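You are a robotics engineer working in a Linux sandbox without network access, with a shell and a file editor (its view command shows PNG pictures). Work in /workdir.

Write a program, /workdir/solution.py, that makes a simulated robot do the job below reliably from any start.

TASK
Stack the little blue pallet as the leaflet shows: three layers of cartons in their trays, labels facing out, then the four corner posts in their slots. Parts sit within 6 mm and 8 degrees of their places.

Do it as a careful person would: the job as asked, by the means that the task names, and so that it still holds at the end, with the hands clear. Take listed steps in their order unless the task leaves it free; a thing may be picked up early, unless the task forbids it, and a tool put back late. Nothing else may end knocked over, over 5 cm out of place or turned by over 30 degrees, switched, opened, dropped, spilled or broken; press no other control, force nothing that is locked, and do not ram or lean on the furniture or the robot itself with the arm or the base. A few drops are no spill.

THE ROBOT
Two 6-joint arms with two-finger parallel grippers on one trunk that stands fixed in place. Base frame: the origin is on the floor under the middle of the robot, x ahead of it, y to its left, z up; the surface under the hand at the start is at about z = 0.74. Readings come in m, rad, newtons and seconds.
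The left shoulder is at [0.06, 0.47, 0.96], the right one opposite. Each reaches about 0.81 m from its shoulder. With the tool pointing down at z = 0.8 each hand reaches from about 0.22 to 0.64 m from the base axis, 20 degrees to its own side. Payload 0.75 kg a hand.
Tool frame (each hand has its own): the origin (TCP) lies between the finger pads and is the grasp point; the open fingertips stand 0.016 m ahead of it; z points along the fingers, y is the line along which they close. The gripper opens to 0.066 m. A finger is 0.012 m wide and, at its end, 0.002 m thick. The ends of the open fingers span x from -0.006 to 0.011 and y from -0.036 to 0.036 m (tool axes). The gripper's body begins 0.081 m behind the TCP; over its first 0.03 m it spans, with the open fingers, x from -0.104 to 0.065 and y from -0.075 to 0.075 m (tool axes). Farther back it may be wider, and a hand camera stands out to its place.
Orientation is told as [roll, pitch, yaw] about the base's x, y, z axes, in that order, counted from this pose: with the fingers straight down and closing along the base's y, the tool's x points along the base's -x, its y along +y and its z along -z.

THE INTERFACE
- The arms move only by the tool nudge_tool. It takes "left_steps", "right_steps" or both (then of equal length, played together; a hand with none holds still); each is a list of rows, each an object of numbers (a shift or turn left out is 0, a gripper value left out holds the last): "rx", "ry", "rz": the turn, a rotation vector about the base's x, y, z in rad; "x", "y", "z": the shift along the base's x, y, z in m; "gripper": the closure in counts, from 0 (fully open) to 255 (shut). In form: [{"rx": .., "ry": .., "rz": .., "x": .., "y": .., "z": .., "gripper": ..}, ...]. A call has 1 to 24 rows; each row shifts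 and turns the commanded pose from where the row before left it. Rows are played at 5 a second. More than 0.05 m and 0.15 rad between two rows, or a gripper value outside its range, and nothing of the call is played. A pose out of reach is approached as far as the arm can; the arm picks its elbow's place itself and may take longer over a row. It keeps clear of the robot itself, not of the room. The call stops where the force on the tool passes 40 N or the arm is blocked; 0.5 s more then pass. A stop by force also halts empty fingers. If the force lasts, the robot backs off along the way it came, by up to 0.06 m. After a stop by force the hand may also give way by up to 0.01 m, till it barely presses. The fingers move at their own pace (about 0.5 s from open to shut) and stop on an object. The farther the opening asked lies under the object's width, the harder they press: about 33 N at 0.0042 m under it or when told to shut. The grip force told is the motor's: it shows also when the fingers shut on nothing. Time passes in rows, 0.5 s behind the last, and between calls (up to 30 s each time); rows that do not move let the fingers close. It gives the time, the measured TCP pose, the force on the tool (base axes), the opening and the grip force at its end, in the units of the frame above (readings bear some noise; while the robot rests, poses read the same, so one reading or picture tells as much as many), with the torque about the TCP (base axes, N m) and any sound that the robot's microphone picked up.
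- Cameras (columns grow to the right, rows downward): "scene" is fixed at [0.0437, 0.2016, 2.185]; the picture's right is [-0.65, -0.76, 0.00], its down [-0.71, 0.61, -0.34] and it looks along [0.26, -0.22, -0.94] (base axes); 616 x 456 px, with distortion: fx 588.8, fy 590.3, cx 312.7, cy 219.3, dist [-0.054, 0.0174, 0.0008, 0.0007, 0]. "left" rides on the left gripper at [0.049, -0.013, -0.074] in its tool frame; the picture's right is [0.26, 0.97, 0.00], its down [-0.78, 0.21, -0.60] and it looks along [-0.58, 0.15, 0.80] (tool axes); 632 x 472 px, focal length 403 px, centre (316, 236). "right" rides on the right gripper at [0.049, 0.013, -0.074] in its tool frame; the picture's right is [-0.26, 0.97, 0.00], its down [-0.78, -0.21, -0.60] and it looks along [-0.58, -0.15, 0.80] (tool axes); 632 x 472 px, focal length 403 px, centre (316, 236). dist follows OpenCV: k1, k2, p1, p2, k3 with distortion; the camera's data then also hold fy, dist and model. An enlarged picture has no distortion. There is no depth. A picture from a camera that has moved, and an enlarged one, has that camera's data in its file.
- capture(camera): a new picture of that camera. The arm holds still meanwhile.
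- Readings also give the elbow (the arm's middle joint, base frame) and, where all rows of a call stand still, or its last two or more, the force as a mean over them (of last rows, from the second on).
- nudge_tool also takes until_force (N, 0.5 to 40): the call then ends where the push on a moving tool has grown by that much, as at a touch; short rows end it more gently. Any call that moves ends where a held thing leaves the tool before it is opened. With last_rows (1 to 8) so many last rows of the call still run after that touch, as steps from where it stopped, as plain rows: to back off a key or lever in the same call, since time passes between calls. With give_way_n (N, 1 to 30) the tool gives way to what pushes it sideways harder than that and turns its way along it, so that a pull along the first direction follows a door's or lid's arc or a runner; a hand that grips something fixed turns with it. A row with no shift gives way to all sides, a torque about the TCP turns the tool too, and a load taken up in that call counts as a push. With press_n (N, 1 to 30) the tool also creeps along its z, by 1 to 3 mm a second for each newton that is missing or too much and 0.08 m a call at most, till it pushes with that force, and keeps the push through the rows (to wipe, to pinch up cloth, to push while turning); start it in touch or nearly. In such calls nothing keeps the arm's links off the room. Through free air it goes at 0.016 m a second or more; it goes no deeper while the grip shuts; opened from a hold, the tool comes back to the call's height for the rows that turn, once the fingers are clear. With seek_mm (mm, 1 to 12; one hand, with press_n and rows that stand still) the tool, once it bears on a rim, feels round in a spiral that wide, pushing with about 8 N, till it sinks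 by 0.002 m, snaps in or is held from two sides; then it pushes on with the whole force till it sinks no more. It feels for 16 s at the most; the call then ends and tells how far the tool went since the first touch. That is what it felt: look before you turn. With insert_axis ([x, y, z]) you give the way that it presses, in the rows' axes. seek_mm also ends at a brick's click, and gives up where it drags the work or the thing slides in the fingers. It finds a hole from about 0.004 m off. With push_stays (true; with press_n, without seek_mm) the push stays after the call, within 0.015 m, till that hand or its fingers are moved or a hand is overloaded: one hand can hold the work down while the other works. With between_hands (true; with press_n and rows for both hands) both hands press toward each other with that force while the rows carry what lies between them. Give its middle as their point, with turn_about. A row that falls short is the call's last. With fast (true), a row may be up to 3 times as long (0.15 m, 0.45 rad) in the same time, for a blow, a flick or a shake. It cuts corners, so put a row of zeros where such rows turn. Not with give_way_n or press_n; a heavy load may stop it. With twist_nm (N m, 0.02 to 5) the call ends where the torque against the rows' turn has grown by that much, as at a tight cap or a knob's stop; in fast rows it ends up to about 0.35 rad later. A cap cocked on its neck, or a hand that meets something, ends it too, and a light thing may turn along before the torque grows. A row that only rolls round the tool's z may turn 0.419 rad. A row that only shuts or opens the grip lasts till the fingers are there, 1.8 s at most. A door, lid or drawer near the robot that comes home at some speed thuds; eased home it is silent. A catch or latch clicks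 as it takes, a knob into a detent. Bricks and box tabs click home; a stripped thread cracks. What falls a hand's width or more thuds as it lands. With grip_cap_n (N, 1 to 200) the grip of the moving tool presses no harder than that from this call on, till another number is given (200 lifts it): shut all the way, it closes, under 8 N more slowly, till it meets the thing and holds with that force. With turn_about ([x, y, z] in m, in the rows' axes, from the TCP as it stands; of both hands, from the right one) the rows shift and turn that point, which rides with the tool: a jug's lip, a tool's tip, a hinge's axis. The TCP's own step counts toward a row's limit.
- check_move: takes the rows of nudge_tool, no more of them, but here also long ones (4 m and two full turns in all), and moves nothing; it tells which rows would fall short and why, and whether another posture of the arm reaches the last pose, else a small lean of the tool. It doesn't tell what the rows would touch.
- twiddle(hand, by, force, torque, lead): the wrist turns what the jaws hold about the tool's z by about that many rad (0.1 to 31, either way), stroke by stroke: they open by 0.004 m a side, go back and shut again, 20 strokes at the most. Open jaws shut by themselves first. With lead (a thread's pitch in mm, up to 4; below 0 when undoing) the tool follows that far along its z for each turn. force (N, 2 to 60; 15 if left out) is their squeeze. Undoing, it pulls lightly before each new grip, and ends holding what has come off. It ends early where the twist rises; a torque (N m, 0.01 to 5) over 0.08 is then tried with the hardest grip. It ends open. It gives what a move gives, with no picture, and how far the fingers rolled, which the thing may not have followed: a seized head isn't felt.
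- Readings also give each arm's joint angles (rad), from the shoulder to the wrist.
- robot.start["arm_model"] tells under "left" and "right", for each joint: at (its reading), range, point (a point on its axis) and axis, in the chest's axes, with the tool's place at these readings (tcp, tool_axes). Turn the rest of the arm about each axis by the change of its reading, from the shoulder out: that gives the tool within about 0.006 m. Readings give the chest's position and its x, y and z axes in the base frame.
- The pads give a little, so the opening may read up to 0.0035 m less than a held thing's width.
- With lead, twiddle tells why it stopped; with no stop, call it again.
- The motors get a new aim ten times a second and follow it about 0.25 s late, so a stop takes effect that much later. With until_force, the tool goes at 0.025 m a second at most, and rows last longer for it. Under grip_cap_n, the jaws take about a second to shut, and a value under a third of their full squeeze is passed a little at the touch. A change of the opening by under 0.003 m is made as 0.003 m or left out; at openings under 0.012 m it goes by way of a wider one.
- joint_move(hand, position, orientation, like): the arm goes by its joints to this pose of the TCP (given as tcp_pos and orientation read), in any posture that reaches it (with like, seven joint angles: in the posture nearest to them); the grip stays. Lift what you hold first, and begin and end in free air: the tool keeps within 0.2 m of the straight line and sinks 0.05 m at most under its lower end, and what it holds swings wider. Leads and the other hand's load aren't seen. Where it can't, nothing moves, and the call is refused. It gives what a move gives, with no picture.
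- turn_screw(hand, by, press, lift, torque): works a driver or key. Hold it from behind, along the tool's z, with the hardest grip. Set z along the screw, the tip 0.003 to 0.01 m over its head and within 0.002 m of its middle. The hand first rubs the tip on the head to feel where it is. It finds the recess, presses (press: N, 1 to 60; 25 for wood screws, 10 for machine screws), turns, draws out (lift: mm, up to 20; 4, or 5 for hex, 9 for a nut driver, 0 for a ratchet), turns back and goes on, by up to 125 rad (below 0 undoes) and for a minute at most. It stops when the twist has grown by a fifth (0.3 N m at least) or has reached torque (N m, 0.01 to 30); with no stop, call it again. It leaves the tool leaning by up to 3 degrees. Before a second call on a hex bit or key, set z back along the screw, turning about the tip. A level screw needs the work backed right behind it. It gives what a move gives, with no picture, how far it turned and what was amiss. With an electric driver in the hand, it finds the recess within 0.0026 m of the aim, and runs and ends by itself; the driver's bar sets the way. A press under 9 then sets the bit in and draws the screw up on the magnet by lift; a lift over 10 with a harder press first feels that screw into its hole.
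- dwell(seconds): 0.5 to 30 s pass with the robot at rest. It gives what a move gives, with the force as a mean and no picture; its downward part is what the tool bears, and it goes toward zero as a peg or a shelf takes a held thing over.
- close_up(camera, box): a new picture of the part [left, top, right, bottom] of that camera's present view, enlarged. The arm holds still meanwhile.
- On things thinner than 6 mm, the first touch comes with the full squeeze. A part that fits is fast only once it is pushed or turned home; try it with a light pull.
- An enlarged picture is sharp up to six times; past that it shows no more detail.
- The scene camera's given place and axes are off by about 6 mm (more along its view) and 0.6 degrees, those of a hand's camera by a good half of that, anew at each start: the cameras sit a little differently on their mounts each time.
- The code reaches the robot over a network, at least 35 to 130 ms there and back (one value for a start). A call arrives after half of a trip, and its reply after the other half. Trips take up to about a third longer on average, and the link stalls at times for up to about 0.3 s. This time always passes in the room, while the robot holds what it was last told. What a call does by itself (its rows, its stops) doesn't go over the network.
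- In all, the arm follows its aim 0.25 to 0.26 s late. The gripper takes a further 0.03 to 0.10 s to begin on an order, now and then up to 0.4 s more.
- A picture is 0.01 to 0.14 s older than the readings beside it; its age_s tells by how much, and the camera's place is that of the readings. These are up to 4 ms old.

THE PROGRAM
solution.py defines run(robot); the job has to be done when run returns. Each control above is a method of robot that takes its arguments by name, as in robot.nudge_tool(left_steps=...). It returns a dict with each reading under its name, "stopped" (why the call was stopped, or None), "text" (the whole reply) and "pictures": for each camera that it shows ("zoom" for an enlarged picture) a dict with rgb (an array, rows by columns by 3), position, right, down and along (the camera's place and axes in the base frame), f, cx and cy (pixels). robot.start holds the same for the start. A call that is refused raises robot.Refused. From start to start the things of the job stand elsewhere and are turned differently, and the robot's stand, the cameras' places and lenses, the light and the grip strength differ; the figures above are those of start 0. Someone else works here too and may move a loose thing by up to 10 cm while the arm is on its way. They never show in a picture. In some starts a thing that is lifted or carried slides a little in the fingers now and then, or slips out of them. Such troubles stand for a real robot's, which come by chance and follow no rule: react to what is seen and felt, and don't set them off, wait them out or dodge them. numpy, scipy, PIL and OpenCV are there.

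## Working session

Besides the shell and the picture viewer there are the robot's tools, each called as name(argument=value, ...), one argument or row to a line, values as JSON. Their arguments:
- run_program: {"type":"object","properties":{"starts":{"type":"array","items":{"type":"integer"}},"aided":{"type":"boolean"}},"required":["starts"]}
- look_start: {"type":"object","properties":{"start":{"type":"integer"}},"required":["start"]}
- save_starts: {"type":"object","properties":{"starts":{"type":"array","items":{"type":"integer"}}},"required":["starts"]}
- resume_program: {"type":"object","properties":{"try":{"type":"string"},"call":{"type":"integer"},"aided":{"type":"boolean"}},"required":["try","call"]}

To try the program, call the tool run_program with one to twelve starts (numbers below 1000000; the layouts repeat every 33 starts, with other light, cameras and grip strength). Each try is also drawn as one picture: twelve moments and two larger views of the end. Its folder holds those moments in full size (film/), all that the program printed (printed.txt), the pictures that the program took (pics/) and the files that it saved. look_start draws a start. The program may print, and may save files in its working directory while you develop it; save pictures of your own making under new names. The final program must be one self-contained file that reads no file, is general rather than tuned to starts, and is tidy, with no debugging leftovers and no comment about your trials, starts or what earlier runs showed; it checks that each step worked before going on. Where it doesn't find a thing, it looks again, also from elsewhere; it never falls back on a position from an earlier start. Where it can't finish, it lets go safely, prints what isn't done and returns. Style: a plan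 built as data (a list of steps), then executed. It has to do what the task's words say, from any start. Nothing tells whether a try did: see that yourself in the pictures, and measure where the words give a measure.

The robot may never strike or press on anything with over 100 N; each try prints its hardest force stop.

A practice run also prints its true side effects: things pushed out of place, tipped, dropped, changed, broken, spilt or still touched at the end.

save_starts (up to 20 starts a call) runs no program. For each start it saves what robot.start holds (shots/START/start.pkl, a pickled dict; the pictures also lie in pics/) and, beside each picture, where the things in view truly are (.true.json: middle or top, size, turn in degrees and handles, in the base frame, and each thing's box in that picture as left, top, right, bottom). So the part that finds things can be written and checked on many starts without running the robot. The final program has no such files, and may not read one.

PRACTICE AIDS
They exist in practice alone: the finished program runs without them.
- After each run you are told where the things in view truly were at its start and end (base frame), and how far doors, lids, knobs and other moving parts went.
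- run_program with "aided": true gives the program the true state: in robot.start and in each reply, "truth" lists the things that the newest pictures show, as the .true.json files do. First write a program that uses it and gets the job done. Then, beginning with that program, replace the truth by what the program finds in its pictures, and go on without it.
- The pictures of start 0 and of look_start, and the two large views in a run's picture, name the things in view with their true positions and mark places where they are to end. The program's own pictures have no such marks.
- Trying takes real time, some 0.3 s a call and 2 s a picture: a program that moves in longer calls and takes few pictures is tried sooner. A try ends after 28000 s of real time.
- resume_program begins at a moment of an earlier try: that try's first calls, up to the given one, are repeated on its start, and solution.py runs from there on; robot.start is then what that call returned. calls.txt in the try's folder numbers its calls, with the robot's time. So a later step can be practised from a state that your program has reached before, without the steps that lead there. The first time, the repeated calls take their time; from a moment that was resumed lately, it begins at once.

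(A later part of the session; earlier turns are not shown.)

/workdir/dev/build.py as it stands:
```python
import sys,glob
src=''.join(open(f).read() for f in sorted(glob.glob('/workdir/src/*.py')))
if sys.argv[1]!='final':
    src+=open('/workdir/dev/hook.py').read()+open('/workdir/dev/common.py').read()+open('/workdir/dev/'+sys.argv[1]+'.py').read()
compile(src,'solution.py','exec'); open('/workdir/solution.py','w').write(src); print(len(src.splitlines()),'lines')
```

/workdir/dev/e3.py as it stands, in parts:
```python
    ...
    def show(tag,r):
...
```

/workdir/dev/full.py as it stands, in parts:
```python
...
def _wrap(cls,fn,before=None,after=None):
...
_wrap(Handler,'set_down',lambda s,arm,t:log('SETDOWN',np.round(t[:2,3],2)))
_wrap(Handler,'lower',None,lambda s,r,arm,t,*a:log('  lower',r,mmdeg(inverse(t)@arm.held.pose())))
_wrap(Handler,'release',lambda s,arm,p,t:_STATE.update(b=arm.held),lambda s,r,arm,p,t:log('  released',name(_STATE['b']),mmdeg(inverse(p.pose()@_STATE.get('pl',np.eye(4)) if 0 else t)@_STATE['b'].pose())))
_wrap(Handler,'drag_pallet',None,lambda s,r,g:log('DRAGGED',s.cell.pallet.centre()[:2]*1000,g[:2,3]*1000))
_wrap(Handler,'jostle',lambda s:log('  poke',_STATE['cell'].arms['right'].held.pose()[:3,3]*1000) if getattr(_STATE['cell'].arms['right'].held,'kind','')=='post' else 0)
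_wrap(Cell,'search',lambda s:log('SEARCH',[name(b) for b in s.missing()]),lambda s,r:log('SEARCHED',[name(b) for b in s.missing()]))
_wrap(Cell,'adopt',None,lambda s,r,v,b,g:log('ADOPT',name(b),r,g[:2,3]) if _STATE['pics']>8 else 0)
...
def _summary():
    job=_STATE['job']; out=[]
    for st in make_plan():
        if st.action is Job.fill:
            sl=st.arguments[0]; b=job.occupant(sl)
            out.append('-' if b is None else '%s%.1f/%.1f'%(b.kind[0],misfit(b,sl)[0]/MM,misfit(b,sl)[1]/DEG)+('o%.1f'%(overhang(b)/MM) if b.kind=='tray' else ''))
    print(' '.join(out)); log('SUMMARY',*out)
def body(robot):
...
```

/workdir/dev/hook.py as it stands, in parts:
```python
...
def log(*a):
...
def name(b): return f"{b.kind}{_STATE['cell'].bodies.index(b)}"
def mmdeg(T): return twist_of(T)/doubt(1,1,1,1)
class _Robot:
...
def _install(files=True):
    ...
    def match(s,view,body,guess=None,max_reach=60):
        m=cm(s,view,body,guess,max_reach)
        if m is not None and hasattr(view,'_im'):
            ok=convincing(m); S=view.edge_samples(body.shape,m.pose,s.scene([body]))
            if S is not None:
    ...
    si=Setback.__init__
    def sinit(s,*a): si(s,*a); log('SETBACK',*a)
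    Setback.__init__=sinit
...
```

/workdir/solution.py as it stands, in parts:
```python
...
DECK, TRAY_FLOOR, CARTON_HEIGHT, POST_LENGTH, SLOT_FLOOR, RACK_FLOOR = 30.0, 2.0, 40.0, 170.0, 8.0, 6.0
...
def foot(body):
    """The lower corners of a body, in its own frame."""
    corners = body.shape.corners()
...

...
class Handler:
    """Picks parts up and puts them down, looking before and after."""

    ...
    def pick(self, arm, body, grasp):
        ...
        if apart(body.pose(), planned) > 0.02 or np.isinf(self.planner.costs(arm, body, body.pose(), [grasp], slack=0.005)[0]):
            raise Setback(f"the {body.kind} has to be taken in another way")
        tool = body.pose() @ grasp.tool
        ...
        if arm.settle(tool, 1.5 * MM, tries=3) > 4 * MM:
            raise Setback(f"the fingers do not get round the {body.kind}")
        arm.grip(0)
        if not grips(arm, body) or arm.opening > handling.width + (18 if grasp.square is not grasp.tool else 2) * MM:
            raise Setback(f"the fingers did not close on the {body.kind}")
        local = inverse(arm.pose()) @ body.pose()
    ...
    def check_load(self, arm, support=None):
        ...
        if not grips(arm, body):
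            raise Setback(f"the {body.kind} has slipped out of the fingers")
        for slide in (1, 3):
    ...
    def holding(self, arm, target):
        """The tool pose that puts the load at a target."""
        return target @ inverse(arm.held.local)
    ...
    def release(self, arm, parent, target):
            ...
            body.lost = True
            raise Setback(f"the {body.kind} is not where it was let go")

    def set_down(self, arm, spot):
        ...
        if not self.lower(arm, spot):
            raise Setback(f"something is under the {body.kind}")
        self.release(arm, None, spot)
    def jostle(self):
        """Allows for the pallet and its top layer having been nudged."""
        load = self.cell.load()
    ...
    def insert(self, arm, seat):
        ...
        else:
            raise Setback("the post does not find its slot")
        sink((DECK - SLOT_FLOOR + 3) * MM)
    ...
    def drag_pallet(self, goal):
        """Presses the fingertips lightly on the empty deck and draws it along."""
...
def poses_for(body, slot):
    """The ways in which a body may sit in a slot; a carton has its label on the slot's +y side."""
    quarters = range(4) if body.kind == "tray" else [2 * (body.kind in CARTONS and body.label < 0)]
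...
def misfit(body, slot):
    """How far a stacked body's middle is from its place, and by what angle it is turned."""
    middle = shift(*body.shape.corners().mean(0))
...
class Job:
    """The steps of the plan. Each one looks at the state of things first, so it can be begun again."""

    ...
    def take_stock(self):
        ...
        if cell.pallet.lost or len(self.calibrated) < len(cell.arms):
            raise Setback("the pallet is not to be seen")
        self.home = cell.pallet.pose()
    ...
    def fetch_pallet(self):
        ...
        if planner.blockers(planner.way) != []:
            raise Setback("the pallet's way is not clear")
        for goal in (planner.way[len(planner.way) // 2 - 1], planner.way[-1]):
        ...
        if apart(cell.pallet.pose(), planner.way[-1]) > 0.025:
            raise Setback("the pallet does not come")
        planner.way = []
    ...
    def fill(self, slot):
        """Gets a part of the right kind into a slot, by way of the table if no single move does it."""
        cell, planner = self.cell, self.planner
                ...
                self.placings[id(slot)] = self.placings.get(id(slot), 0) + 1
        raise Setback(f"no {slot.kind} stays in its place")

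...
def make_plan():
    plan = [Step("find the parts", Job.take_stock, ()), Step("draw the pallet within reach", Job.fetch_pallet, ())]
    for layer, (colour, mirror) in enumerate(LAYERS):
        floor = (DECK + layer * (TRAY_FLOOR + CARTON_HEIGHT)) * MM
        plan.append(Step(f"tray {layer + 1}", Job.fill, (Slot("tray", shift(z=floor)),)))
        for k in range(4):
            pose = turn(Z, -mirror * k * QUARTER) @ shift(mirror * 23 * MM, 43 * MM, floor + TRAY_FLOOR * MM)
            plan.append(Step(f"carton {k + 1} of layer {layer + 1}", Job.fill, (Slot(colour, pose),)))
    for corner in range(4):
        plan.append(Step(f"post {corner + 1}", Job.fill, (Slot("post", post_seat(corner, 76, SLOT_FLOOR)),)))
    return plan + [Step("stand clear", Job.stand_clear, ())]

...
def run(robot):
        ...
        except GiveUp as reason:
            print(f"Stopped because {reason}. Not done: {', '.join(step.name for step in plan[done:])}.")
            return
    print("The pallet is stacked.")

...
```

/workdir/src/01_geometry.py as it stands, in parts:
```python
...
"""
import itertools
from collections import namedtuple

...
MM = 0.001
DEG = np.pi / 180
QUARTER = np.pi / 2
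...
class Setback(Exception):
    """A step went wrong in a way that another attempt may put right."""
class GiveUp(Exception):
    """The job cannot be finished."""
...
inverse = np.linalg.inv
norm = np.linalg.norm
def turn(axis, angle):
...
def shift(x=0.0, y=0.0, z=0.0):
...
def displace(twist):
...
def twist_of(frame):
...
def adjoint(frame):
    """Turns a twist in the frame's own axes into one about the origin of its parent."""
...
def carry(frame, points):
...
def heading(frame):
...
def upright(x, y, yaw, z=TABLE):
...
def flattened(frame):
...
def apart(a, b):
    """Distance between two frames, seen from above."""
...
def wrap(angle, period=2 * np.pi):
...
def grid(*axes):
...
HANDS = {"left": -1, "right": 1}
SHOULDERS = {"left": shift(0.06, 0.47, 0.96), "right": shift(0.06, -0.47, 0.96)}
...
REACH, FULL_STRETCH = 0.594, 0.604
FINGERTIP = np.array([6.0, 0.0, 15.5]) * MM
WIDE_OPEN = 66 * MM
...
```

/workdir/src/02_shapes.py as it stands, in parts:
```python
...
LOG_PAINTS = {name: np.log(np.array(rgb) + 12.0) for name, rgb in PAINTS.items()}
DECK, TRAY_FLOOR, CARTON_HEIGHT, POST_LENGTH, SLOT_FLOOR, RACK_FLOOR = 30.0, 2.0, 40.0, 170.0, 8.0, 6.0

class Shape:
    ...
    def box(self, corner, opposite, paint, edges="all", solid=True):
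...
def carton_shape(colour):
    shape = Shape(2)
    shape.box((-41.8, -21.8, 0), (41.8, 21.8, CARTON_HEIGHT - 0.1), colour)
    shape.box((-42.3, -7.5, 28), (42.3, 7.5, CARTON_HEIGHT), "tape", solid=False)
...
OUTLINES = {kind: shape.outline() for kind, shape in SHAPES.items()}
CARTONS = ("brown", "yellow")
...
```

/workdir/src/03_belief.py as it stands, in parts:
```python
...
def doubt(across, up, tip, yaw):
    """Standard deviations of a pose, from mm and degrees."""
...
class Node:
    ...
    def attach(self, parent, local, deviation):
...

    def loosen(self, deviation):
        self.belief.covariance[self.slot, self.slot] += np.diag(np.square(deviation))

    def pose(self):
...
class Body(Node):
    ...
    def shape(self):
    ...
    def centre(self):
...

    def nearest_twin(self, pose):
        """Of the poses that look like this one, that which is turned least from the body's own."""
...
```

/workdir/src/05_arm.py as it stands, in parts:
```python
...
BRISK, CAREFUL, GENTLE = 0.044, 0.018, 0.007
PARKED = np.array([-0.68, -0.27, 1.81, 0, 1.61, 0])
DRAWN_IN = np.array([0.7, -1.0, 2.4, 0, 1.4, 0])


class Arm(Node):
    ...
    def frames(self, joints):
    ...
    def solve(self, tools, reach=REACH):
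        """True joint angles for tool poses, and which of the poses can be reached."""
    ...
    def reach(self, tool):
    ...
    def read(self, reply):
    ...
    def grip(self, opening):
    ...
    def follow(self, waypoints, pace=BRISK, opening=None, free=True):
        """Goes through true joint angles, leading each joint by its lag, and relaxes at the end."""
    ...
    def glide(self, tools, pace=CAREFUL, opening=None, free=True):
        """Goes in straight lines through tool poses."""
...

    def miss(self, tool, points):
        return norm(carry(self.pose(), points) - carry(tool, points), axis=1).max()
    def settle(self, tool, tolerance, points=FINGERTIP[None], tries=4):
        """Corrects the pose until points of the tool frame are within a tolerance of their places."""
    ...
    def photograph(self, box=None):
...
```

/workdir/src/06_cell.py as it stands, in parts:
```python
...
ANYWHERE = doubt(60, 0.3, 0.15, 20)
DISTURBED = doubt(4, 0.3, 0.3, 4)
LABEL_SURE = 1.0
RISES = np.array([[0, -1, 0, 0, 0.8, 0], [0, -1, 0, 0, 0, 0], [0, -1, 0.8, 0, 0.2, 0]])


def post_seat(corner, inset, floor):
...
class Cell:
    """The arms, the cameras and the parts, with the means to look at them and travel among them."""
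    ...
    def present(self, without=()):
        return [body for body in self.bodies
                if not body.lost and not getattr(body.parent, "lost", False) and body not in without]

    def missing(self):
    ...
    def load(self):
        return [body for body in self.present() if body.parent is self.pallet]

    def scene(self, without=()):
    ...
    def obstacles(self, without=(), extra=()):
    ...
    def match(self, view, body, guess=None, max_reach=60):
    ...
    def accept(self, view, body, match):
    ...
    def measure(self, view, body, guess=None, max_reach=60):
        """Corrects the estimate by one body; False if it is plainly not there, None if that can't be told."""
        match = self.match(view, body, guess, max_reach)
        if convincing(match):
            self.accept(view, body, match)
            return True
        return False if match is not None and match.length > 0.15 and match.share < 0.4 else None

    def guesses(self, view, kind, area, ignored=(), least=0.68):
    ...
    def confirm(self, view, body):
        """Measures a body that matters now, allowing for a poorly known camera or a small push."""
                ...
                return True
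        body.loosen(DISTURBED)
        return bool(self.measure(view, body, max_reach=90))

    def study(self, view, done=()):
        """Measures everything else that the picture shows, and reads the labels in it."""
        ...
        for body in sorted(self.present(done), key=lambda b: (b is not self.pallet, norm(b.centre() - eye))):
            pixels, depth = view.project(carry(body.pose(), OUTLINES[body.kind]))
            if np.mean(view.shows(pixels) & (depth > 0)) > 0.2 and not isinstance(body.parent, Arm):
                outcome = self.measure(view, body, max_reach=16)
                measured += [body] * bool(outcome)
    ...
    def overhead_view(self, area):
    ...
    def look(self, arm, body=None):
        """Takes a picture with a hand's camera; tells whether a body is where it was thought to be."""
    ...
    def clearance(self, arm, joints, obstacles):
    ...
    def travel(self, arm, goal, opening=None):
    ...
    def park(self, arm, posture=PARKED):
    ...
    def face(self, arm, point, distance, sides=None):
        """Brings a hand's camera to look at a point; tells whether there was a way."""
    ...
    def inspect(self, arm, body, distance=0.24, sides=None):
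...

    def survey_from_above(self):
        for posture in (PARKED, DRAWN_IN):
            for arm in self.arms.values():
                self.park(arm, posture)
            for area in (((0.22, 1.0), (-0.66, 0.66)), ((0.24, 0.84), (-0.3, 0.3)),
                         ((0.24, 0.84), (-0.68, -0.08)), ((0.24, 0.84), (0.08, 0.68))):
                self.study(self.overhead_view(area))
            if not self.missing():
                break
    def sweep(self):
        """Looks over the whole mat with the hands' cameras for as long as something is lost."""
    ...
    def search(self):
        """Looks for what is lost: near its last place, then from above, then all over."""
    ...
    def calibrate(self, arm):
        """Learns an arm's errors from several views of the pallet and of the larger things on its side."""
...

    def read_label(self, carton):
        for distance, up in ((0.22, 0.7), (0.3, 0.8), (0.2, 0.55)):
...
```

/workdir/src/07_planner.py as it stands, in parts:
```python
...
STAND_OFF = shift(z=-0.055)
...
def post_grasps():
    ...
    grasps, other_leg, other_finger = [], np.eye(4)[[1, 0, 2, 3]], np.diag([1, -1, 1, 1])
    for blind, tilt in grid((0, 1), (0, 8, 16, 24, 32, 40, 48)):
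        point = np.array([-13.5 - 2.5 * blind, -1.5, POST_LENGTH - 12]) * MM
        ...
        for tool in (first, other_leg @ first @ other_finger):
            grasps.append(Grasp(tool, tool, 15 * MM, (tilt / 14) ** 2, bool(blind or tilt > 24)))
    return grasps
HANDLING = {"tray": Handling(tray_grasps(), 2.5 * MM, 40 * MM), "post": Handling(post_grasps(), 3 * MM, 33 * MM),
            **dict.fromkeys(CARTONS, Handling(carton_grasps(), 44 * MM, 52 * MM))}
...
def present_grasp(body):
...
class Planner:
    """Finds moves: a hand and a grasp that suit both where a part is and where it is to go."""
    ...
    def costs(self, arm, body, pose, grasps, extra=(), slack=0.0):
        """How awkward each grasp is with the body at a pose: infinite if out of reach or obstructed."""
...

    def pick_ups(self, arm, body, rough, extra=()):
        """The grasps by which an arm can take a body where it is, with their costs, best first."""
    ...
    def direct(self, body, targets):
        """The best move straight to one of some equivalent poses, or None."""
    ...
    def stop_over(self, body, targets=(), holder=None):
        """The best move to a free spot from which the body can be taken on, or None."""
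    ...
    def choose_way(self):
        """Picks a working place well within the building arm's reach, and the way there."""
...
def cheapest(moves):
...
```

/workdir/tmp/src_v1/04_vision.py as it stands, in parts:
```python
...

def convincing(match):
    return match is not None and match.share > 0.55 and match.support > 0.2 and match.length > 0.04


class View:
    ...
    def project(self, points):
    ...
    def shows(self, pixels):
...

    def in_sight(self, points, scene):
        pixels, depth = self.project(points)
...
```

```bash
cd /workdir; mkdir -p tmp/src_v2 && cp src/*.py tmp/src_v2/ && python - <<'EOF'
import re
def sub(f,a,b,n=1):
    s=open(f).read(); assert s.count(a)>=1,(f,a); assert n!=1 or s.count(a)==1,(f,a,s.count(a)); open(f,'w').write(s.replace(a,b))
f='src/02_shapes.py'
sub(f,'= 30.0, 2.0, 40.0, 170.0','= 30.0, 3.0, 40.0, 170.0')
sub(f,'shape.box((-41.8, -21.8, 0), (41.8, 21.8, CARTON_HEIGHT - 0.1), colour)','shape.box((-41.9, -21.55, 0), (41.9, 21.55, CARTON_HEIGHT - 0.1), colour)')
f='src/03_belief.py'
sub(f,'''    def loosen(self, deviation):
        self.belief.covariance[self.slot, self.slot] += np.diag(np.square(deviation))
''','''    def loosen(self, deviation, pivot=shift()):
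        root = adjoint(pivot) * deviation
        self.belief.covariance[self.slot, self.slot] += root @ root.T
''')
sub(f,'''    def nearest_twin(self''','''    def column(self):
        """The body, the one that it rests on, and so on downward."""
        return [self] + (self.parent.column() if isinstance(self.parent, Body) else [])

    def seat(self):
        """The pose in the frame of the lowest body of its column."""
        return inverse(self.column()[-1].pose()) @ self.pose()

    def nearest_twin(self''')
f='src/04_vision.py'
sub(f,'''def convincing(match):
    return match is not None and match.share > 0.55 and match.support > 0.2 and match.length > 0.04
''','''def convincing(match, least_support=0.2):
    return match is not None and match.share > 0.55 and match.support > least_support and match.length > 0.04
''')
sub(f,'''    def in_sight(self''','''    def frames(self, body):
        pixels, depth = self.project(carry(body.pose(), OUTLINES[body.kind]))
        return np.mean(self.shows(pixels) & (depth > 0)) > 0.1

    def in_sight(self''')
f='src/06_cell.py'
sub(f,'''        return [body for body in self.bodies
                if not body.lost and not getattr(body.parent, "lost", False) and body not in without]
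''','''        return [body for body in self.bodies if body not in without and not any(b.lost for b in body.column())]
''')
sub(f,'''        return [body for body in self.present() if body.parent is self.pallet]
''','''        """What is on the pallet, from the top down."""
        load = [body for body in self.present([self.pallet]) if self.pallet in body.column()]
        return sorted(load, key=lambda body: -body.pose()[Z, 3])

    def top_layer(self):
        """The uppermost tray and its cartons."""
        trays = [body for body in self.load() if body.kind == "tray"][:1]
        return trays + [body for body in self.load() if body.parent in trays]

    def lose(self, body):
        body.attach(None, flattened(body.pose()), ANYWHERE)
        body.lost = True
''')
sub(f,'''        if convincing(match):
            self.accept(view, body, match)
            return True
        return False if match is not None and match.length > 0.15 and match.share < 0.4 else None
''','''        if convincing(match, 0 if isinstance(body.parent, Arm) else 0.2):
            self.accept(view, body, match)
            return True
        return False if match is not None and match.length > 0.1 and match.share < 0.45 else None
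''')
sub(f,'''        body.loosen(DISTURBED)
        return bool(self.measure(view, body, max_reach=90))
''','''        for depth, part in enumerate(body.column()):
            part.loosen(DISTURBED * 0.6 ** depth)
        return bool(self.measure(view, body, max_reach=90))

    def review(self, view):
        """Measures what shows of the pallet and its load, allowing for a push; returns the parts found."""
        found = []
        for body in filter(view.frames, [self.pallet, *self.load()]):
            outcome = self.measure(view, body, max_reach=50)
            if outcome or outcome is False and self.confirm(view, body):
                found.append(body)
        return found
''')
sub(f,'''            pixels, depth = view.project(carry(body.pose(), OUTLINES[body.kind]))
            if np.mean(view.shows(pixels) & (depth > 0)) > 0.2 and not isinstance(body.parent, Arm):
''','''            if view.frames(body) and not isinstance(body.parent, Arm):
''')
sub(f,'''    def read_label(self''','''    def survey_stack(self, arm):
        """Looks at the stack aslant until the pallet and the top layer have been seen; the rest of them is lost."""
        unseen = {self.pallet, *self.top_layer()}
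        middle = np.mean([body.centre() for body in unseen], 0)
        toward = SHOULDERS[arm.hand][:3, 3] - middle
        bearing = np.arctan2(toward[Y], toward[X])
        bearing -= wrap(bearing - heading(self.pallet.pose()) - QUARTER / 2, QUARTER)
        for turned, slant in ((0, 0.6), (1, 0.55), (-1, 0.55), (0, 0.2)):
            side = turn(Z, bearing + turned * QUARTER) @ turn(Y, slant)
            if unseen and self.face(arm, middle, 0.27, [side[:3, Z]]):
                view = arm.photograph()
                found = self.review(view)
                self.study(view, found)
                unseen -= set(found)
        for body in unseen:
            self.lose(body)

    def read_label(self''')
f='src/07_planner.py'
sub(f,'''grid((0, 1), (0, 8, 16, 24, 32, 40, 48))''','''grid((0, 1), (0, 6, 12, 18, 24, 32, 40, 48))''')
sub(f,'''(tilt / 14) ** 2, bool(blind or tilt > 24)''','''((tilt - 11) / 10) ** 2, bool(blind or tilt > 24)''')
EOF
cat > src/08_skills.py <<'EOF'


# ---------------------------------------------------------------- handling the parts

IN_HAND = np.r_[np.array([0.8, 0.5, 0.8]) * MM, np.array([0.8, 1.2, 0.8]) * DEG]
SLIDE = np.r_[np.array([3, 0.5, 3]) * MM, np.array([1, 4, 1]) * DEG]
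SET_DOWN = {"post": doubt(1.2, 1.5, 1.2, 2), **dict.fromkeys(("tray", *CARTONS), doubt(1.5, 0.3, 0.25, 1.5))}
POKES = np.array([(0, 0)] * 3 + [radius * np.array([np.cos(2.4 * k), np.sin(2.4 * k)])
                                 for k, radius in enumerate(np.linspace(0.7, 2, 13))]) * MM


def raised(frame, height):
    return shift(z=height) @ frame


def foot(body):
    """The lower corners of a body, in its own frame."""
    corners = body.shape.corners()
    return corners[corners[:, Z] == 0]


def pinch(body):
    """The frame of the fingertips, in that of the body between them."""
    return inverse(body.local) @ shift(*FINGERTIP)


def grips(arm, body):
    return arm.opening > max(HANDLING[body.kind].width - 5 * MM, 0.6 * MM)


class Handler:
    """Picks parts up and puts them down, looking before and after."""

    def __init__(self, cell, planner):
        self.cell, self.planner = cell, planner

    def pick(self, arm, body, grasp):
        cell, handling, planned = self.cell, HANDLING[body.kind], body.pose()
        cell.travel(arm, arm.reach(planned @ grasp.tool @ STAND_OFF), grasp.opening)
        self.find(arm, body)
        if apart(body.pose(), planned) > 0.02 or not self.planner.allows(arm, body, body.pose(), grasp):
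            raise Setback(f"the {body.kind} has to be taken in another way")
        tool = body.pose() @ grasp.tool
        arm.glide([tool @ shift(z=-0.03), tool])
        if arm.settle(tool, 1.5 * MM, tries=3) > 4 * MM:
            raise Setback(f"the fingers do not get round the {body.kind}")
        arm.grip(0)
        if not grips(arm, body) or arm.opening > handling.width + (18 if grasp.square is not grasp.tool else 2) * MM:
            raise Setback(f"the fingers did not close on the {body.kind}")
        local = inverse(arm.pose()) @ body.pose()
        if arm.opening < handling.width + 1 * MM:
            local = displace(twist_of(local @ grasp.tool) * [1, 0, 1, 0, 1, 0]) @ inverse(grasp.square)
        if body in cell.load():
            self.jostle()
        body.attach(arm, local, np.zeros(6))
        body.loosen(IN_HAND, pinch(body))
        arm.held = body
        arm.glide(raised(arm.pose(), handling.hover))

    def find(self, arm, body):
        """Makes sure of a part that should lie under the hand, if need be by a look from farther off."""
        if not self.cell.look(arm, body):
            joints = arm.joints()
            if not self.cell.inspect(arm, body):
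                self.cell.lose(body)
                raise Setback(f"the {body.kind} is not where it should be")
            self.cell.travel(arm, joints)

    def check_load(self, arm):
        """Measures how the load sits in the fingers, and what else shows. Returns the parts found."""
        cell, body, view = self.cell, arm.held, arm.photograph()
        if not grips(arm, body):
            raise Setback(f"the {body.kind} has slipped out of the fingers")
        found = []
        for slide in (0.15, 1, 2.5)[:1 if body.kind == "tray" else 3]:
            if not found:
                body.loosen(SLIDE * slide, pinch(body))
                found += [body] * bool(cell.measure(view, body, max_reach=130))
        found += cell.review(view)
        cell.study(view, found)
        return found

    def holding(self, arm, target):
        """The tool pose that puts the load at a target."""
        return target @ inverse(arm.held.local)

    def bring(self, arm, target, tolerance, tries=4):
        """Moves the load until its foot is within a tolerance of a pose."""
        arm.settle(self.holding(arm, target), tolerance, carry(arm.held.local, foot(arm.held)), tries)

    def offsets(self, arm, target):
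        return carry(arm.held.pose(), foot(arm.held)) - carry(target, foot(arm.held))

    def sink(self, arm, target, press=0.0):
        """Moves the load gently down to a pose, or a little past it; tells how high above the pose it stays."""
        arm.glide(self.holding(arm, raised(target, -press)), GENTLE, free=False)
        return self.offsets(arm, target)[:, Z].mean()

    def lower(self, arm, target, tolerances=()):
        """Brings the load all but to rest, anew for each tolerance that it misses; tells how high it stays."""
        for tolerance in (*tolerances, np.inf):
            for press in (0, 2 * MM, 4 * MM):
                height = self.sink(arm, target, press)
                if height < 1.5 * MM:
                    break
            if height > 1.5 * MM or norm(self.offsets(arm, target)[:, :2], axis=1).max() < tolerance:
                return height
            arm.glide(raised(arm.pose(), 0.003), GENTLE)

    def release(self, arm, support, target):
        """Opens the fingers, draws back and looks at the part."""
        body, pose = arm.held, arm.held.pose()
        resting = target if body.kind == "post" and support else upright(*pose[:2, 3], heading(pose), target[Z, 3])
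        if body.kind == "tray" and support:
            resting = support.nearest_twin(resting)
        arm.grip(HANDLING[body.kind].grasps[0].opening)
        arm.held = None
        body.attach(support, resting if support is None else inverse(support.pose()) @ resting, SET_DOWN[body.kind])
        arm.glide(arm.pose() @ STAND_OFF)
        if not self.cell.look(arm, body) and not self.cell.inspect(arm, body):
            self.cell.lose(body)
            raise Setback(f"the {body.kind} is not where it was let go")

    def set_down(self, arm, spot):
        body = arm.held
        self.cell.travel(arm, arm.reach(self.holding(arm, raised(spot, HANDLING[body.kind].hover))))
        self.check_load(arm)
        self.bring(arm, raised(spot, 0.008), 3 * MM, 2)
        if self.lower(arm, spot) > 0.009:
            raise Setback(f"something is under the {body.kind}")
        self.release(arm, None, spot)

    def let_go(self, arm):
        """The last resort: lowers the load until it meets something, and opens the fingers."""
        for _ in range(40):
            if self.sink(arm, raised(arm.held.pose(), -0.008)) > 0.005:
                break
        arm.grip(min(arm.opening + 0.014, WIDE_OPEN))
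        self.cell.lose(arm.held)
        arm.held = None
        arm.glide(arm.pose() @ STAND_OFF)

    def jostle(self, force=1.0):
        """Allows for the pallet and its top layer having been nudged."""
        self.cell.pallet.loosen(force * doubt(0.3, 0, 0, 0.15))
        for body in self.cell.top_layer():
            body.loosen(force * doubt(0.5, 0.05, 0.05, 0.4))

    def approach(self, arm, target):
        """Carries the load to above the stack, so that the stack shows beside it, and checks both."""
        body, tool = arm.held, self.holding(arm, target)
        side = np.sign(0.01 * HANDS[arm.hand] - body.local[Y, 3])
        across = (self.cell.pallet.pose() - tool @ shift(y=0.03 * side))[:2, 3]
        poses = np.array([shift(*share * across, height) @ tool for share, height in grid((1, 0.7, 0.3, 0), (0.1, 0.07))])
        joints, reached = arm.solve(poses)
        found = []
        for goal in joints[reached][::3]:
            self.cell.travel(arm, goal)
            found = self.check_load(arm)
            if any(part is not body for part in found):
                break
        else:
            if reached.any():
                raise Setback("the stack does not show where it should be")
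        if not self.planner.allows(arm, body, target, present_grasp(body)):
            raise Setback(f"the {body.kind} has slid too far in the fingers")

    def stack_tray(self, arm, support, seat):
        def goal(height):
            return self.cell.pallet.pose() @ raised(seat, height)

        self.approach(arm, goal(0))
        self.cell.travel(arm, arm.reach(self.holding(arm, goal(0.04))))
        arm.glide(self.holding(arm, goal(0.008)))
        self.check_load(arm)
        height = self.lower(arm, goal(0), np.array([0.7, 0.8, 0.9, 1.1, 1.4]) * MM)
        self.jostle()
        if height > 0.007:
            raise Setback("the tray does not go down")
        self.release(arm, support, goal(0))

    def stack_carton(self, arm, tray, seat):
        """Comes down outside the neighbours, moves in to pass the tray's rim, and sets the carton down."""
        carton, local = arm.held, raised(seat, -tray.seat()[Z, 3])

        def goal(height, outward=0.0):
            return tray.pose() @ shift(*outward * np.sign(seat[:2, 3]), height) @ local

        self.approach(arm, goal(0))
        self.cell.travel(arm, arm.reach(self.holding(arm, goal(0.052, 0.006))))
        arm.glide([self.holding(arm, goal(height, 0.006)) for height in (0.045, 0.021)])
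        for inward in (1.2 * MM, 2.8 * MM, 4.5 * MM):
            if carton not in self.check_load(arm):
                raise Setback("the carton does not sit in the fingers as it should")
            self.bring(arm, goal(0.018, -inward), 1.5 * MM, 3)
            if self.sink(arm, goal(0.005, -inward)) < 3.5 * MM and self.lower(arm, goal(0), [2 * MM]) < 4 * MM:
                self.jostle()
                return self.release(arm, tray, goal(0))
            arm.glide(raised(arm.pose(), 0.012))
            self.jostle(4)
        raise Setback("the carton does not go down")

    def insert_post(self, arm, pallet, seat):
        """Lines the foot up with its slot by eye and pokes, in a widening ring, until it goes in."""
        post = arm.held

        def goal(height, aside=(0.0, 0.0)):
            return pallet.pose() @ seat @ shift(*aside, (DECK - SLOT_FLOOR) * MM + height)

        self.cell.travel(arm, arm.reach(self.holding(arm, goal(0.011, (0.012, 0.012)))))
        found = self.check_load(arm)
        if post not in found or len(found) < 2 or not self.planner.allows(arm, post, goal(-0.022), present_grasp(post)):
            raise Setback("the post cannot be lined up with its slot")
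        for aside in POKES:
            for _ in range(3):
                self.bring(arm, goal(0.004, aside), 0.6 * MM, 2)
                self.check_load(arm)
                if norm(self.offsets(arm, goal(0, aside)).mean(0)[:2]) < 0.8 * MM:
                    break
            if self.sink(arm, goal(0, aside), 0.005) < -0.002 and self.sink(arm, goal(0, aside), 0.013) < -0.008:
                break
            arm.glide(raised(arm.pose(), 0.004 - min(self.offsets(arm, goal(0))[:, Z].mean(), 0)), GENTLE)
            self.jostle()
            self.check_load(arm)
        else:
            raise Setback("the post does not find its slot")
        self.sink(arm, pallet.pose() @ seat, 0.002)
        self.jostle()
        self.release(arm, pallet, pallet.pose() @ seat)

EOF
sed -n '/    def drag_pallet/,$p' tmp/src_v2/08_skills.py >> src/08_skills.py
python - <<'EOF'
def sub(f,a,b,n=1):
    s=open(f).read(); assert s.count(a)==1,(f,a,s.count(a)); open(f,'w').write(s.replace(a,b))
sub('/workdir/src/07_planner.py','''    def pick_ups(self''','''    def allows(self, arm, body, pose, grasp):
        """Whether a grasp that was chosen before is still just about possible."""
        return np.isfinite(self.costs(arm, body, pose, [grasp], slack=0.005)[0])

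    def pick_ups(self''')
EOF
cat dev/sim.py
```

```text
# offline: plan a whole job on true layouts, without the robot
exec(open('/workdir/dev/lib.py').read())
racks=pickle.load(open('/workdir/tmp/racks.pkl','rb'))
def true_cell(s):
    cell=Cell(Stub(s)); _STATE['cell']=cell
    L={}
    for t in layout(s): L[(t['name'],round(t['centre'][0],2),round(t['centre'][1],2))]=t
    v=View(undistorted(cell.scene_picture),cell.overhead); v.classify(v.mat_tint())
    C=[t for t in L.values() if 'carton' in t['name']]
    ys=[]
    for t in C:
        P=carry(upright(*t['centre'][:2],t['yaw']*DEG),grid((-30,0,30),(-15,15),(40,))*MM); tt=np.median(v.lookup(v.tints,v.project(P)[0]),0); ys.append(tt[1] if tt[1]>.25 else .5+(t['centre'][1]<-.3)*.2)
    yel=set(np.argsort([t['centre'][1] for t in C])[:4])
    for t in L.values():
        kind='pallet' if 'pallet' in t['name'] else 'tray' if 'tray' in t['name'] else 'yellow' if C.index(t) in yel else 'brown'
        b=[b for b in cell.missing() if b.kind==kind]
        if not b: print('extra',t); continue
        b=b[0]; b.lost=False; b.local=upright(*t['centre'][:2],t['yaw']*DEG); b.label=-3
    for b,k in((cell.rack,'rack'),(cell.leaflet,'leaflet')):
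        b.local=flattened(racks[s][k]); b.lost=False
    return cell
def tag(m): 
    g=m.grasp; return f"{m.arm.hand[0]}{name(m.body)[0]}{name(m.body)[-2:].lstrip('wny')}({m.cost:.0f}{'R' if g.rough else ''})"
if __name__=='__main__':
  for s in eval(sys.argv[1]):
    t0=time.time(); cell=true_cell(s); P=Planner(cell); P.choose_way(); out=[f'{s}: lost{len(cell.missing())} {P.way[-1][:2,3]}']; n=0
    for _ in range(12):
        B=P.blockers(P.way)
        if not B: break
        m=cheapest([P.stop_over(b) for b in B[:3]])
        if m is None: out.append('STUCK'); break
        out.append(tag(m)); m.body.local=m.target; n+=1
    cell.pallet.local=P.way[-1]; P.way=[]; out.append('|')
    for kind,local in [(k,l) for layer,c in enumerate(('brown','yellow','brown')) for k,l in [('tray',shift(z=(30+42*layer)*MM))]+[(c,turn(Z,q*QUARTER*(1 if c=='brown' else -1))@shift((23 if c=='brown' else -23)*MM,43*MM,(32+42*layer)*MM)) for q in(0,3,2,1)]]+[('post',post_seat(k,76,8)) for k in range(4)]:
        T=cell.pallet.pose()@local
        tg=lambda b:[T@turn(Z,k*QUARTER) for k in range(4)] if kind=='tray' else [T] if kind=='post' else [T@turn(Z,np.pi)]
        for _ in range(4):
            B=sorted([b for b in cell.present() if b.kind==kind and b.parent is not cell.pallet],key=lambda b:apart(b.pose(),cell.pallet.pose()))
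            M=[P.direct(b,tg(b)) for b in B]; m=cheapest([m._replace(cost=m.cost+8*apart(m.body.pose(),cell.pallet.pose())) for m in M if m])
            n+=1
            if m: out.append(tag(m)); m.body.parent=cell.pallet; m.body.local=inverse(cell.pallet.pose())@m.target; break
            m=cheapest([P.stop_over(b,tg(b)) for b in B[:2]]) if kind!='post' else None
            if m is None: out.append('STUCK'+kind); break
            out.append('~'+tag(m)); m.body.local=m.target
        else: out.append('LOOP'+kind)
    print(' '.join(out),'n',n,'t%.0f'%(time.time()-t0),flush=True)
```

```bash
cd /workdir; python - <<'EOF'
def sub(f,a,b,n=1):
    s=open(f).read(); assert s.count(a)==1,(f,a,s.count(a)); open(f,'w').write(s.replace(a,b))
f='/workdir/src/08_skills.py'
sub(f,'''        cell.travel(arm, arm.reach(planned @ grasp.tool @ STAND_OFF), grasp.opening)
        self.find(arm, body)
''','''        ready = arm.reach(planned @ grasp.tool @ STAND_OFF)
        cell.travel(arm, ready, grasp.opening)
        if not cell.look(arm, body):
            self.find(arm, body)
            cell.travel(arm, ready, grasp.opening)
''')
sub(f,'''        """Makes sure of a part that should lie under the hand, if need be by a look from farther off."""
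        if not self.cell.look(arm, body):
            joints = arm.joints()
            if not self.cell.inspect(arm, body):
                self.cell.lose(body)
                raise Setback(f"the {body.kind} is not where it should be")
            self.cell.travel(arm, joints)
''','''        """Looks from farther off for a part that does not show under the hand."""
        if not self.cell.inspect(arm, body):
            self.cell.lose(body)
            raise Setback(f"the {body.kind} is not where it should be")
''')
sub(f,'''        if not self.cell.look(arm, body) and not self.cell.inspect(arm, body):
            self.cell.lose(body)
            raise Setback(f"the {body.kind} is not where it was let go")
''','''        if not self.cell.look(arm, body):
            self.find(arm, body)
''')
f='/workdir/src/06_cell.py'
sub(f,'''    def survey_from_above(self):
        for posture in (PARKED, DRAWN_IN):
            for arm in self.arms.values():
                self.park(arm, posture)
            for area in (((0.22, 1.0), (-0.66, 0.66)), ((0.24, 0.84), (-0.3, 0.3)),
                         ((0.24, 0.84), (-0.68, -0.08)), ((0.24, 0.84), (0.08, 0.68))):
                self.study(self.overhead_view(area))
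''','''    def glance(self):
        self.study(self.overhead_view(((0.22, 1.0), (-0.66, 0.66))))

    def survey_from_above(self):
        for posture in (PARKED, DRAWN_IN):
            for arm in self.arms.values():
                self.park(arm, posture)
            self.glance()
            for middle in (0, -0.38, 0.38):
                self.study(self.overhead_view(((0.24, 0.84), (middle - 0.3, middle + 0.3))))
''')
EOF
cat > src/09_job.py <<'EOF'


# ---------------------------------------------------------------- the job

Slot = namedtuple("Slot", "kind pose under")
Step = namedtuple("Step", "name action slot")
LAYERS = (("brown", 1), ("yellow", -1), ("brown", 1))
ATTEMPTS = 8


def poses_for(body, slot):
    """The ways in which a body may sit in a slot; a carton has its label on the slot's +y side."""
    quarters = range(4) if body.kind == "tray" else [2 * (body.kind in CARTONS and body.label < 0)]
    return [slot.pose @ turn(Z, k * QUARTER) for k in quarters]


def misfit(body, slot):
    """How far a stacked body's middle is from its place, and by what angle it is turned."""
    middle = shift(*body.shape.corners().mean(0))
    twists = [twist_of(inverse(pose @ middle) @ body.seat() @ middle) for pose in poses_for(body, slot)]
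    return min(((norm(twist[:3]), norm(twist[3:])) for twist in twists), key=lambda pair: pair[1])


def fits(body, slot, leeway):
    """Whether a body sits well: neatly with no leeway, just within the job's measure with a leeway of 1."""
    distance, angle = misfit(body, slot)
    overhang = np.abs(carry(body.seat(), foot(body))[:, :2]).max() - body.shape.high[:, X].max()
    return (distance < (3.6 + 2 * leeway) * MM and angle < (4 + 3.5 * leeway) * DEG
            and (body.kind != "tray" or overhang < (1.1 + 2.9 * leeway) * MM))


class Job:
    """The steps of the plan. Each one looks at the state of things first, so it can be begun again."""

    def __init__(self, robot, slots):
        self.cell, self.slots = Cell(robot), slots
        self.planner = Planner(self.cell)
        self.handler = Handler(self.cell, self.planner)
        self.calibrated, self.home, self.placings = [], None, {id(slot): 0 for slot in slots}

    def take_stock(self):
        cell = self.cell
        cell.survey_from_above()
        for arm in 2 * list(cell.arms.values()):
            if arm not in self.calibrated:
                self.calibrated += [arm] * cell.calibrate(arm)
            if arm not in self.calibrated:
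                cell.sweep()
        cell.sweep()
        if cell.pallet.lost or len(self.calibrated) < len(cell.arms):
            raise Setback("the pallet is not to be seen")
        self.home = cell.pallet.pose()

    def account_for_all(self):
        self.cell.glance()
        if any(not body.searched for body in self.cell.missing()):
            self.cell.search()
        if self.cell.pallet.lost:
            self.cell.pallet.searched = False
            raise Setback("the pallet is not to be seen")

    def set_aside(self, moves):
        move = first_move(moves)
        self.handler.pick(move.arm, move.body, move.grasp)
        self.handler.set_down(move.arm, move.target)

    def fetch_pallet(self):
        cell, planner = self.cell, self.planner
        self.account_for_all()
        planner.choose_way()
        for _ in range(10):
            blockers = planner.blockers(planner.way)
            if not blockers:
                break
            self.set_aside(planner.stop_over(body) for body in blockers)
            self.account_for_all()
        if planner.blockers(planner.way) != []:
            raise Setback("the pallet's way is not clear")
        for goal in (planner.way[len(planner.way) // 2 - 1], planner.way[-1]):
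            for _ in range(4):
                if apart(cell.pallet.pose(), goal) > 0.014:
                    self.handler.drag_pallet(goal)
        if apart(cell.pallet.pose(), planner.way[-1]) > 0.025:
            raise Setback("the pallet does not come")
        planner.way = []

    def occupant(self, slot):
        near = [body for body in self.cell.load() if body.kind == slot.kind and misfit(body, slot)[0] < 0.025]
        return near[0] if near else None

    def holds(self, slot, leeway=1.0):
        return slot is None or self.occupant(slot) is not None and fits(self.occupant(slot), slot, leeway)

    def in_the_way(self, slot):
        """What has to come off the pallet before a slot can be worked on, from the top down."""
        seated = [self.occupant(other) for other in self.slots]
        return [body for body in self.cell.load() if body not in seated
                or "post" not in (body.kind, slot.kind) and body.seat()[Z, 3] > slot.pose[Z, 3] + 1.5 * MM
                and body is not self.occupant(slot)]

    def fill(self, slot):
        """Gets a part of the right kind into a slot, by way of the table if no single move does it."""
        cell, planner = self.cell, self.planner
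        for _ in range(20):
            if self.holds(slot, min(self.placings[id(slot)] / 8, 1)) or not self.holds(slot.under):
                return
            self.account_for_all()
            if self.in_the_way(slot):
                self.set_aside([planner.stop_over(self.in_the_way(slot)[0])])
                continue
            loose = [body for body in cell.present(cell.load()) if body.kind == slot.kind]
            loose.sort(key=lambda body: apart(body.pose(), cell.pallet.pose()))
            choice = [self.occupant(slot)] if self.occupant(slot) else loose
            targets = {body: [cell.pallet.pose() @ pose for pose in poses_for(body, slot)] for body in choice}
            moves = [planner.direct(body, targets[body]) for body in choice]
            move = cheapest([m._replace(cost=m.cost + 12 * apart(m.body.pose(), cell.pallet.pose())) for m in moves if m])
            if move is None:
                self.set_aside(planner.stop_over(body, targets[body]) for body in choice)
            elif slot.kind in CARTONS and abs(move.body.label) < LABEL_SURE:
                if not cell.read_label(move.body):
                    self.set_aside([planner.stop_over(move.body)])
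            else:
                self.place(move, slot)
        raise Setback(f"no {slot.kind} stays in its place")

    def place(self, move, slot):
        cell, handler = self.cell, self.handler
        seat = inverse(cell.pallet.pose()) @ move.target
        support = cell.pallet if slot.under is None else self.occupant(slot.under)
        put = {"tray": handler.stack_tray, "post": handler.insert_post}.get(slot.kind, handler.stack_carton)
        handler.pick(move.arm, move.body, move.grasp)
        put(move.arm, support, seat)
        self.placings[id(slot)] += 1
        cell.survey_stack(move.arm)

    def recover(self):
        """Gets the hands empty and up after a setback, and sees whether the stack has suffered."""
        cell = self.cell
        for arm in cell.arms.values():
            if arm.held is not None and not grips(arm, arm.held):
                cell.lose(arm.held)
                arm.held = None
            if arm.held is None and arm.opening < 0.055:
                arm.grip(min(arm.opening + 0.014, WIDE_OPEN))
            if cell.clearance(arm, arm.joints(), cell.obstacles()) < 0.015:
                arm.rise(0.035)
            if arm.held is not None:
                self.handler.set_down(arm, first_move([self.planner.stop_over(arm.held, holder=arm)]).target)
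        if cell.load():
            cell.survey_stack(self.planner.builder)

    def stand_clear(self):
        for arm in self.cell.arms.values():
            self.cell.park(arm)

    def withdraw(self):
        """Ends safely when the job cannot be finished."""
        for arm in self.cell.arms.values():
            if arm.held is not None:
                self.handler.let_go(arm)
        self.stand_clear()


def make_plan():
    plan = [Step("find the parts", Job.take_stock, None), Step("draw the pallet within reach", Job.fetch_pallet, None)]
    tray = None
    for layer, (colour, mirror) in enumerate(LAYERS):
        floor = (DECK + layer * (TRAY_FLOOR + CARTON_HEIGHT)) * MM
        tray = Slot("tray", shift(z=floor), tray)
        plan.append(Step(f"tray {layer + 1}", Job.fill, tray))
        for k in range(4):
            pose = turn(Z, -mirror * k * QUARTER) @ shift(mirror * 23 * MM, 43 * MM, floor + TRAY_FLOOR * MM)
            plan.append(Step(f"carton {k + 1} of layer {layer + 1}", Job.fill, Slot(colour, pose, tray)))
    for corner in range(4):
        plan.append(Step(f"post {corner + 1}", Job.fill, Slot("post", post_seat(corner, 76, SLOT_FLOOR), None)))
    return plan + [Step("stand clear", Job.stand_clear, None)]


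def carry_out(job, step):
    trouble = None
    for _ in range(ATTEMPTS):
        try:
            if trouble is not None:
                job.recover()
            return step.action(job, *[step.slot] * (step.slot is not None))
        except (Setback, job.cell.robot.Refused, np.linalg.LinAlgError) as setback:
            trouble = setback
    raise GiveUp(trouble)


def run(robot):
    plan = make_plan()
    job, done = Job(robot, [step.slot for step in plan if step.slot]), 0
    try:
        for _ in range(3 * len(plan)):
            carry_out(job, plan[done])
            done = next((k for k in range(done + 1) if not job.holds(plan[k].slot)), done + 1)
            if done == len(plan):
                print("The pallet is stacked.")
                return
        raise GiveUp("the stack keeps shifting")
    except GiveUp as reason:
        print(f"Stopped because {reason}. Not done: {', '.join(step.name for step in plan[done:])}.")
    with contextlib.suppress(Setback, robot.Refused):
        job.withdraw()
EOF
python - <<'EOF'
def sub(f,a,b,n=1):
    s=open(f).read(); assert s.count(a)==1,(f,a,s.count(a)); open(f,'w').write(s.replace(a,b))
sub('/workdir/src/01_geometry.py','import itertools\n','import contextlib\nimport itertools\n')
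sub('/workdir/src/05_arm.py','''    def miss(self''','''    def rise(self, height):
        """Goes straight up or, at full stretch, up about the shoulder."""
        joints, reached = self.solve(shift(z=height) @ self.pose(), FULL_STRETCH)
        self.follow(joints if reached else self.joints() + RISES[0] * height / 0.5, CAREFUL)

    def miss(self''')
sub('/workdir/src/06_cell.py','RISES = np.array([[0, -1, 0, 0, 0.8, 0], [0, -1, 0, 0, 0, 0], [0, -1, 0.8, 0, 0.2, 0]])\n','')
sub('/workdir/src/05_arm.py','DRAWN_IN = np.array([0.7, -1.0, 2.4, 0, 1.4, 0])\n','DRAWN_IN = np.array([0.7, -1.0, 2.4, 0, 1.4, 0])\nRISES = np.array([[0, -1, 0, 0, 0.8, 0], [0, -1, 0, 0, 0, 0], [0, -1, 0.8, 0, 0.2, 0]])\n')
s=open('/workdir/src/07_planner.py').read()
open('/workdir/src/07_planner.py','w').write(s+'''

def first_move(moves):
    move = next((move for move in moves if move is not None), None)
    if move is None:
        raise Setback("no hand can take the part")
    return move
''')
f='/workdir/dev/full.py'
sub(f,"_wrap(Handler,'lower',None,lambda s,r,arm,t,*a:log('  lower',r,mmdeg(inverse(t)@arm.held.pose())))","_wrap(Handler,'sink',None,lambda s,r,arm,t,*a:log('    sink %.1f'%(r/MM),(s.offsets(arm,t).mean(0)@t[:3,:2])/MM))\n_wrap(Cell,'survey_stack',None,lambda s,r,arm:log('  stack',*['%s%s'%(name(b),np.round([b.seat()[0,3]/MM,b.seat()[1,3]/MM,wrap(heading(b.seat()),QUARTER)/DEG],1)) for b in s.top_layer()]))\n_wrap(Cell,'lose',lambda s,b:log('LOSE',name(b)))")
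sub(f,"_wrap(Handler,'jostle',lambda s:log('  poke',_STATE['cell'].arms['right'].held.pose()[:3,3]*1000) if getattr(_STATE['cell'].arms['right'].held,'kind','')=='post' else 0)\n","")
sub(f,"""    for st in make_plan():
        if st.action is Job.fill:
            sl=st.arguments[0]; b=job.occupant(sl)
            out.append('-' if b is None else '%s%.1f/%.1f'%(b.kind[0],misfit(b,sl)[0]/MM,misfit(b,sl)[1]/DEG)+('o%.1f'%(overhang(b)/MM) if b.kind=='tray' else ''))
    print(' '.join(out)); log('SUMMARY',*out)""","""    for sl in job.slots:
        b=job.occupant(sl)
        out.append('-' if b is None else '%s%.1f'%(b.kind[0],misfit(b,sl)[0]/MM))
    print(' '.join(out),'| setbacks',_STATE.get('sb',0)); log('SUMMARY',*out)""")
sub('/workdir/dev/hook.py',"def sinit(s,*a): si(s,*a); log('SETBACK',*a)","def sinit(s,*a): si(s,*a); log('SETBACK',*a); _STATE['sb']=_STATE.get('sb',0)+1")
sub('/workdir/dev/hook.py',"ok=convincing(m);","ok=convincing(m,0 if isinstance(body.parent,Arm) else .2);")
EOF
cat > dev/show.sh <<'EOF'
#!/bin/bash
# show.sh run start [from to]: the main events of a log
awk -v a=${3:-0} -v b=${4:-99999} '$1>=a && $1<=b' /workdir/runs/$1_start$2/log.txt | grep -v -E '^ *[0-9.]+ c[0-9]+     |VIEW|  gap|^ *[0-9.]+ c[0-9]+ (pallet0|leaflet1|rack2|tray[0-9]|yellow[0-9]|brown[0-9]+|post[0-9]+|left|right) ' | cut -c1-${W:-120}
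EOF
chmod +x dev/show.sh; python dev/build.py full; python -m pyflakes solution.py 2>/dev/null | head
```

```text
2017 lines
```

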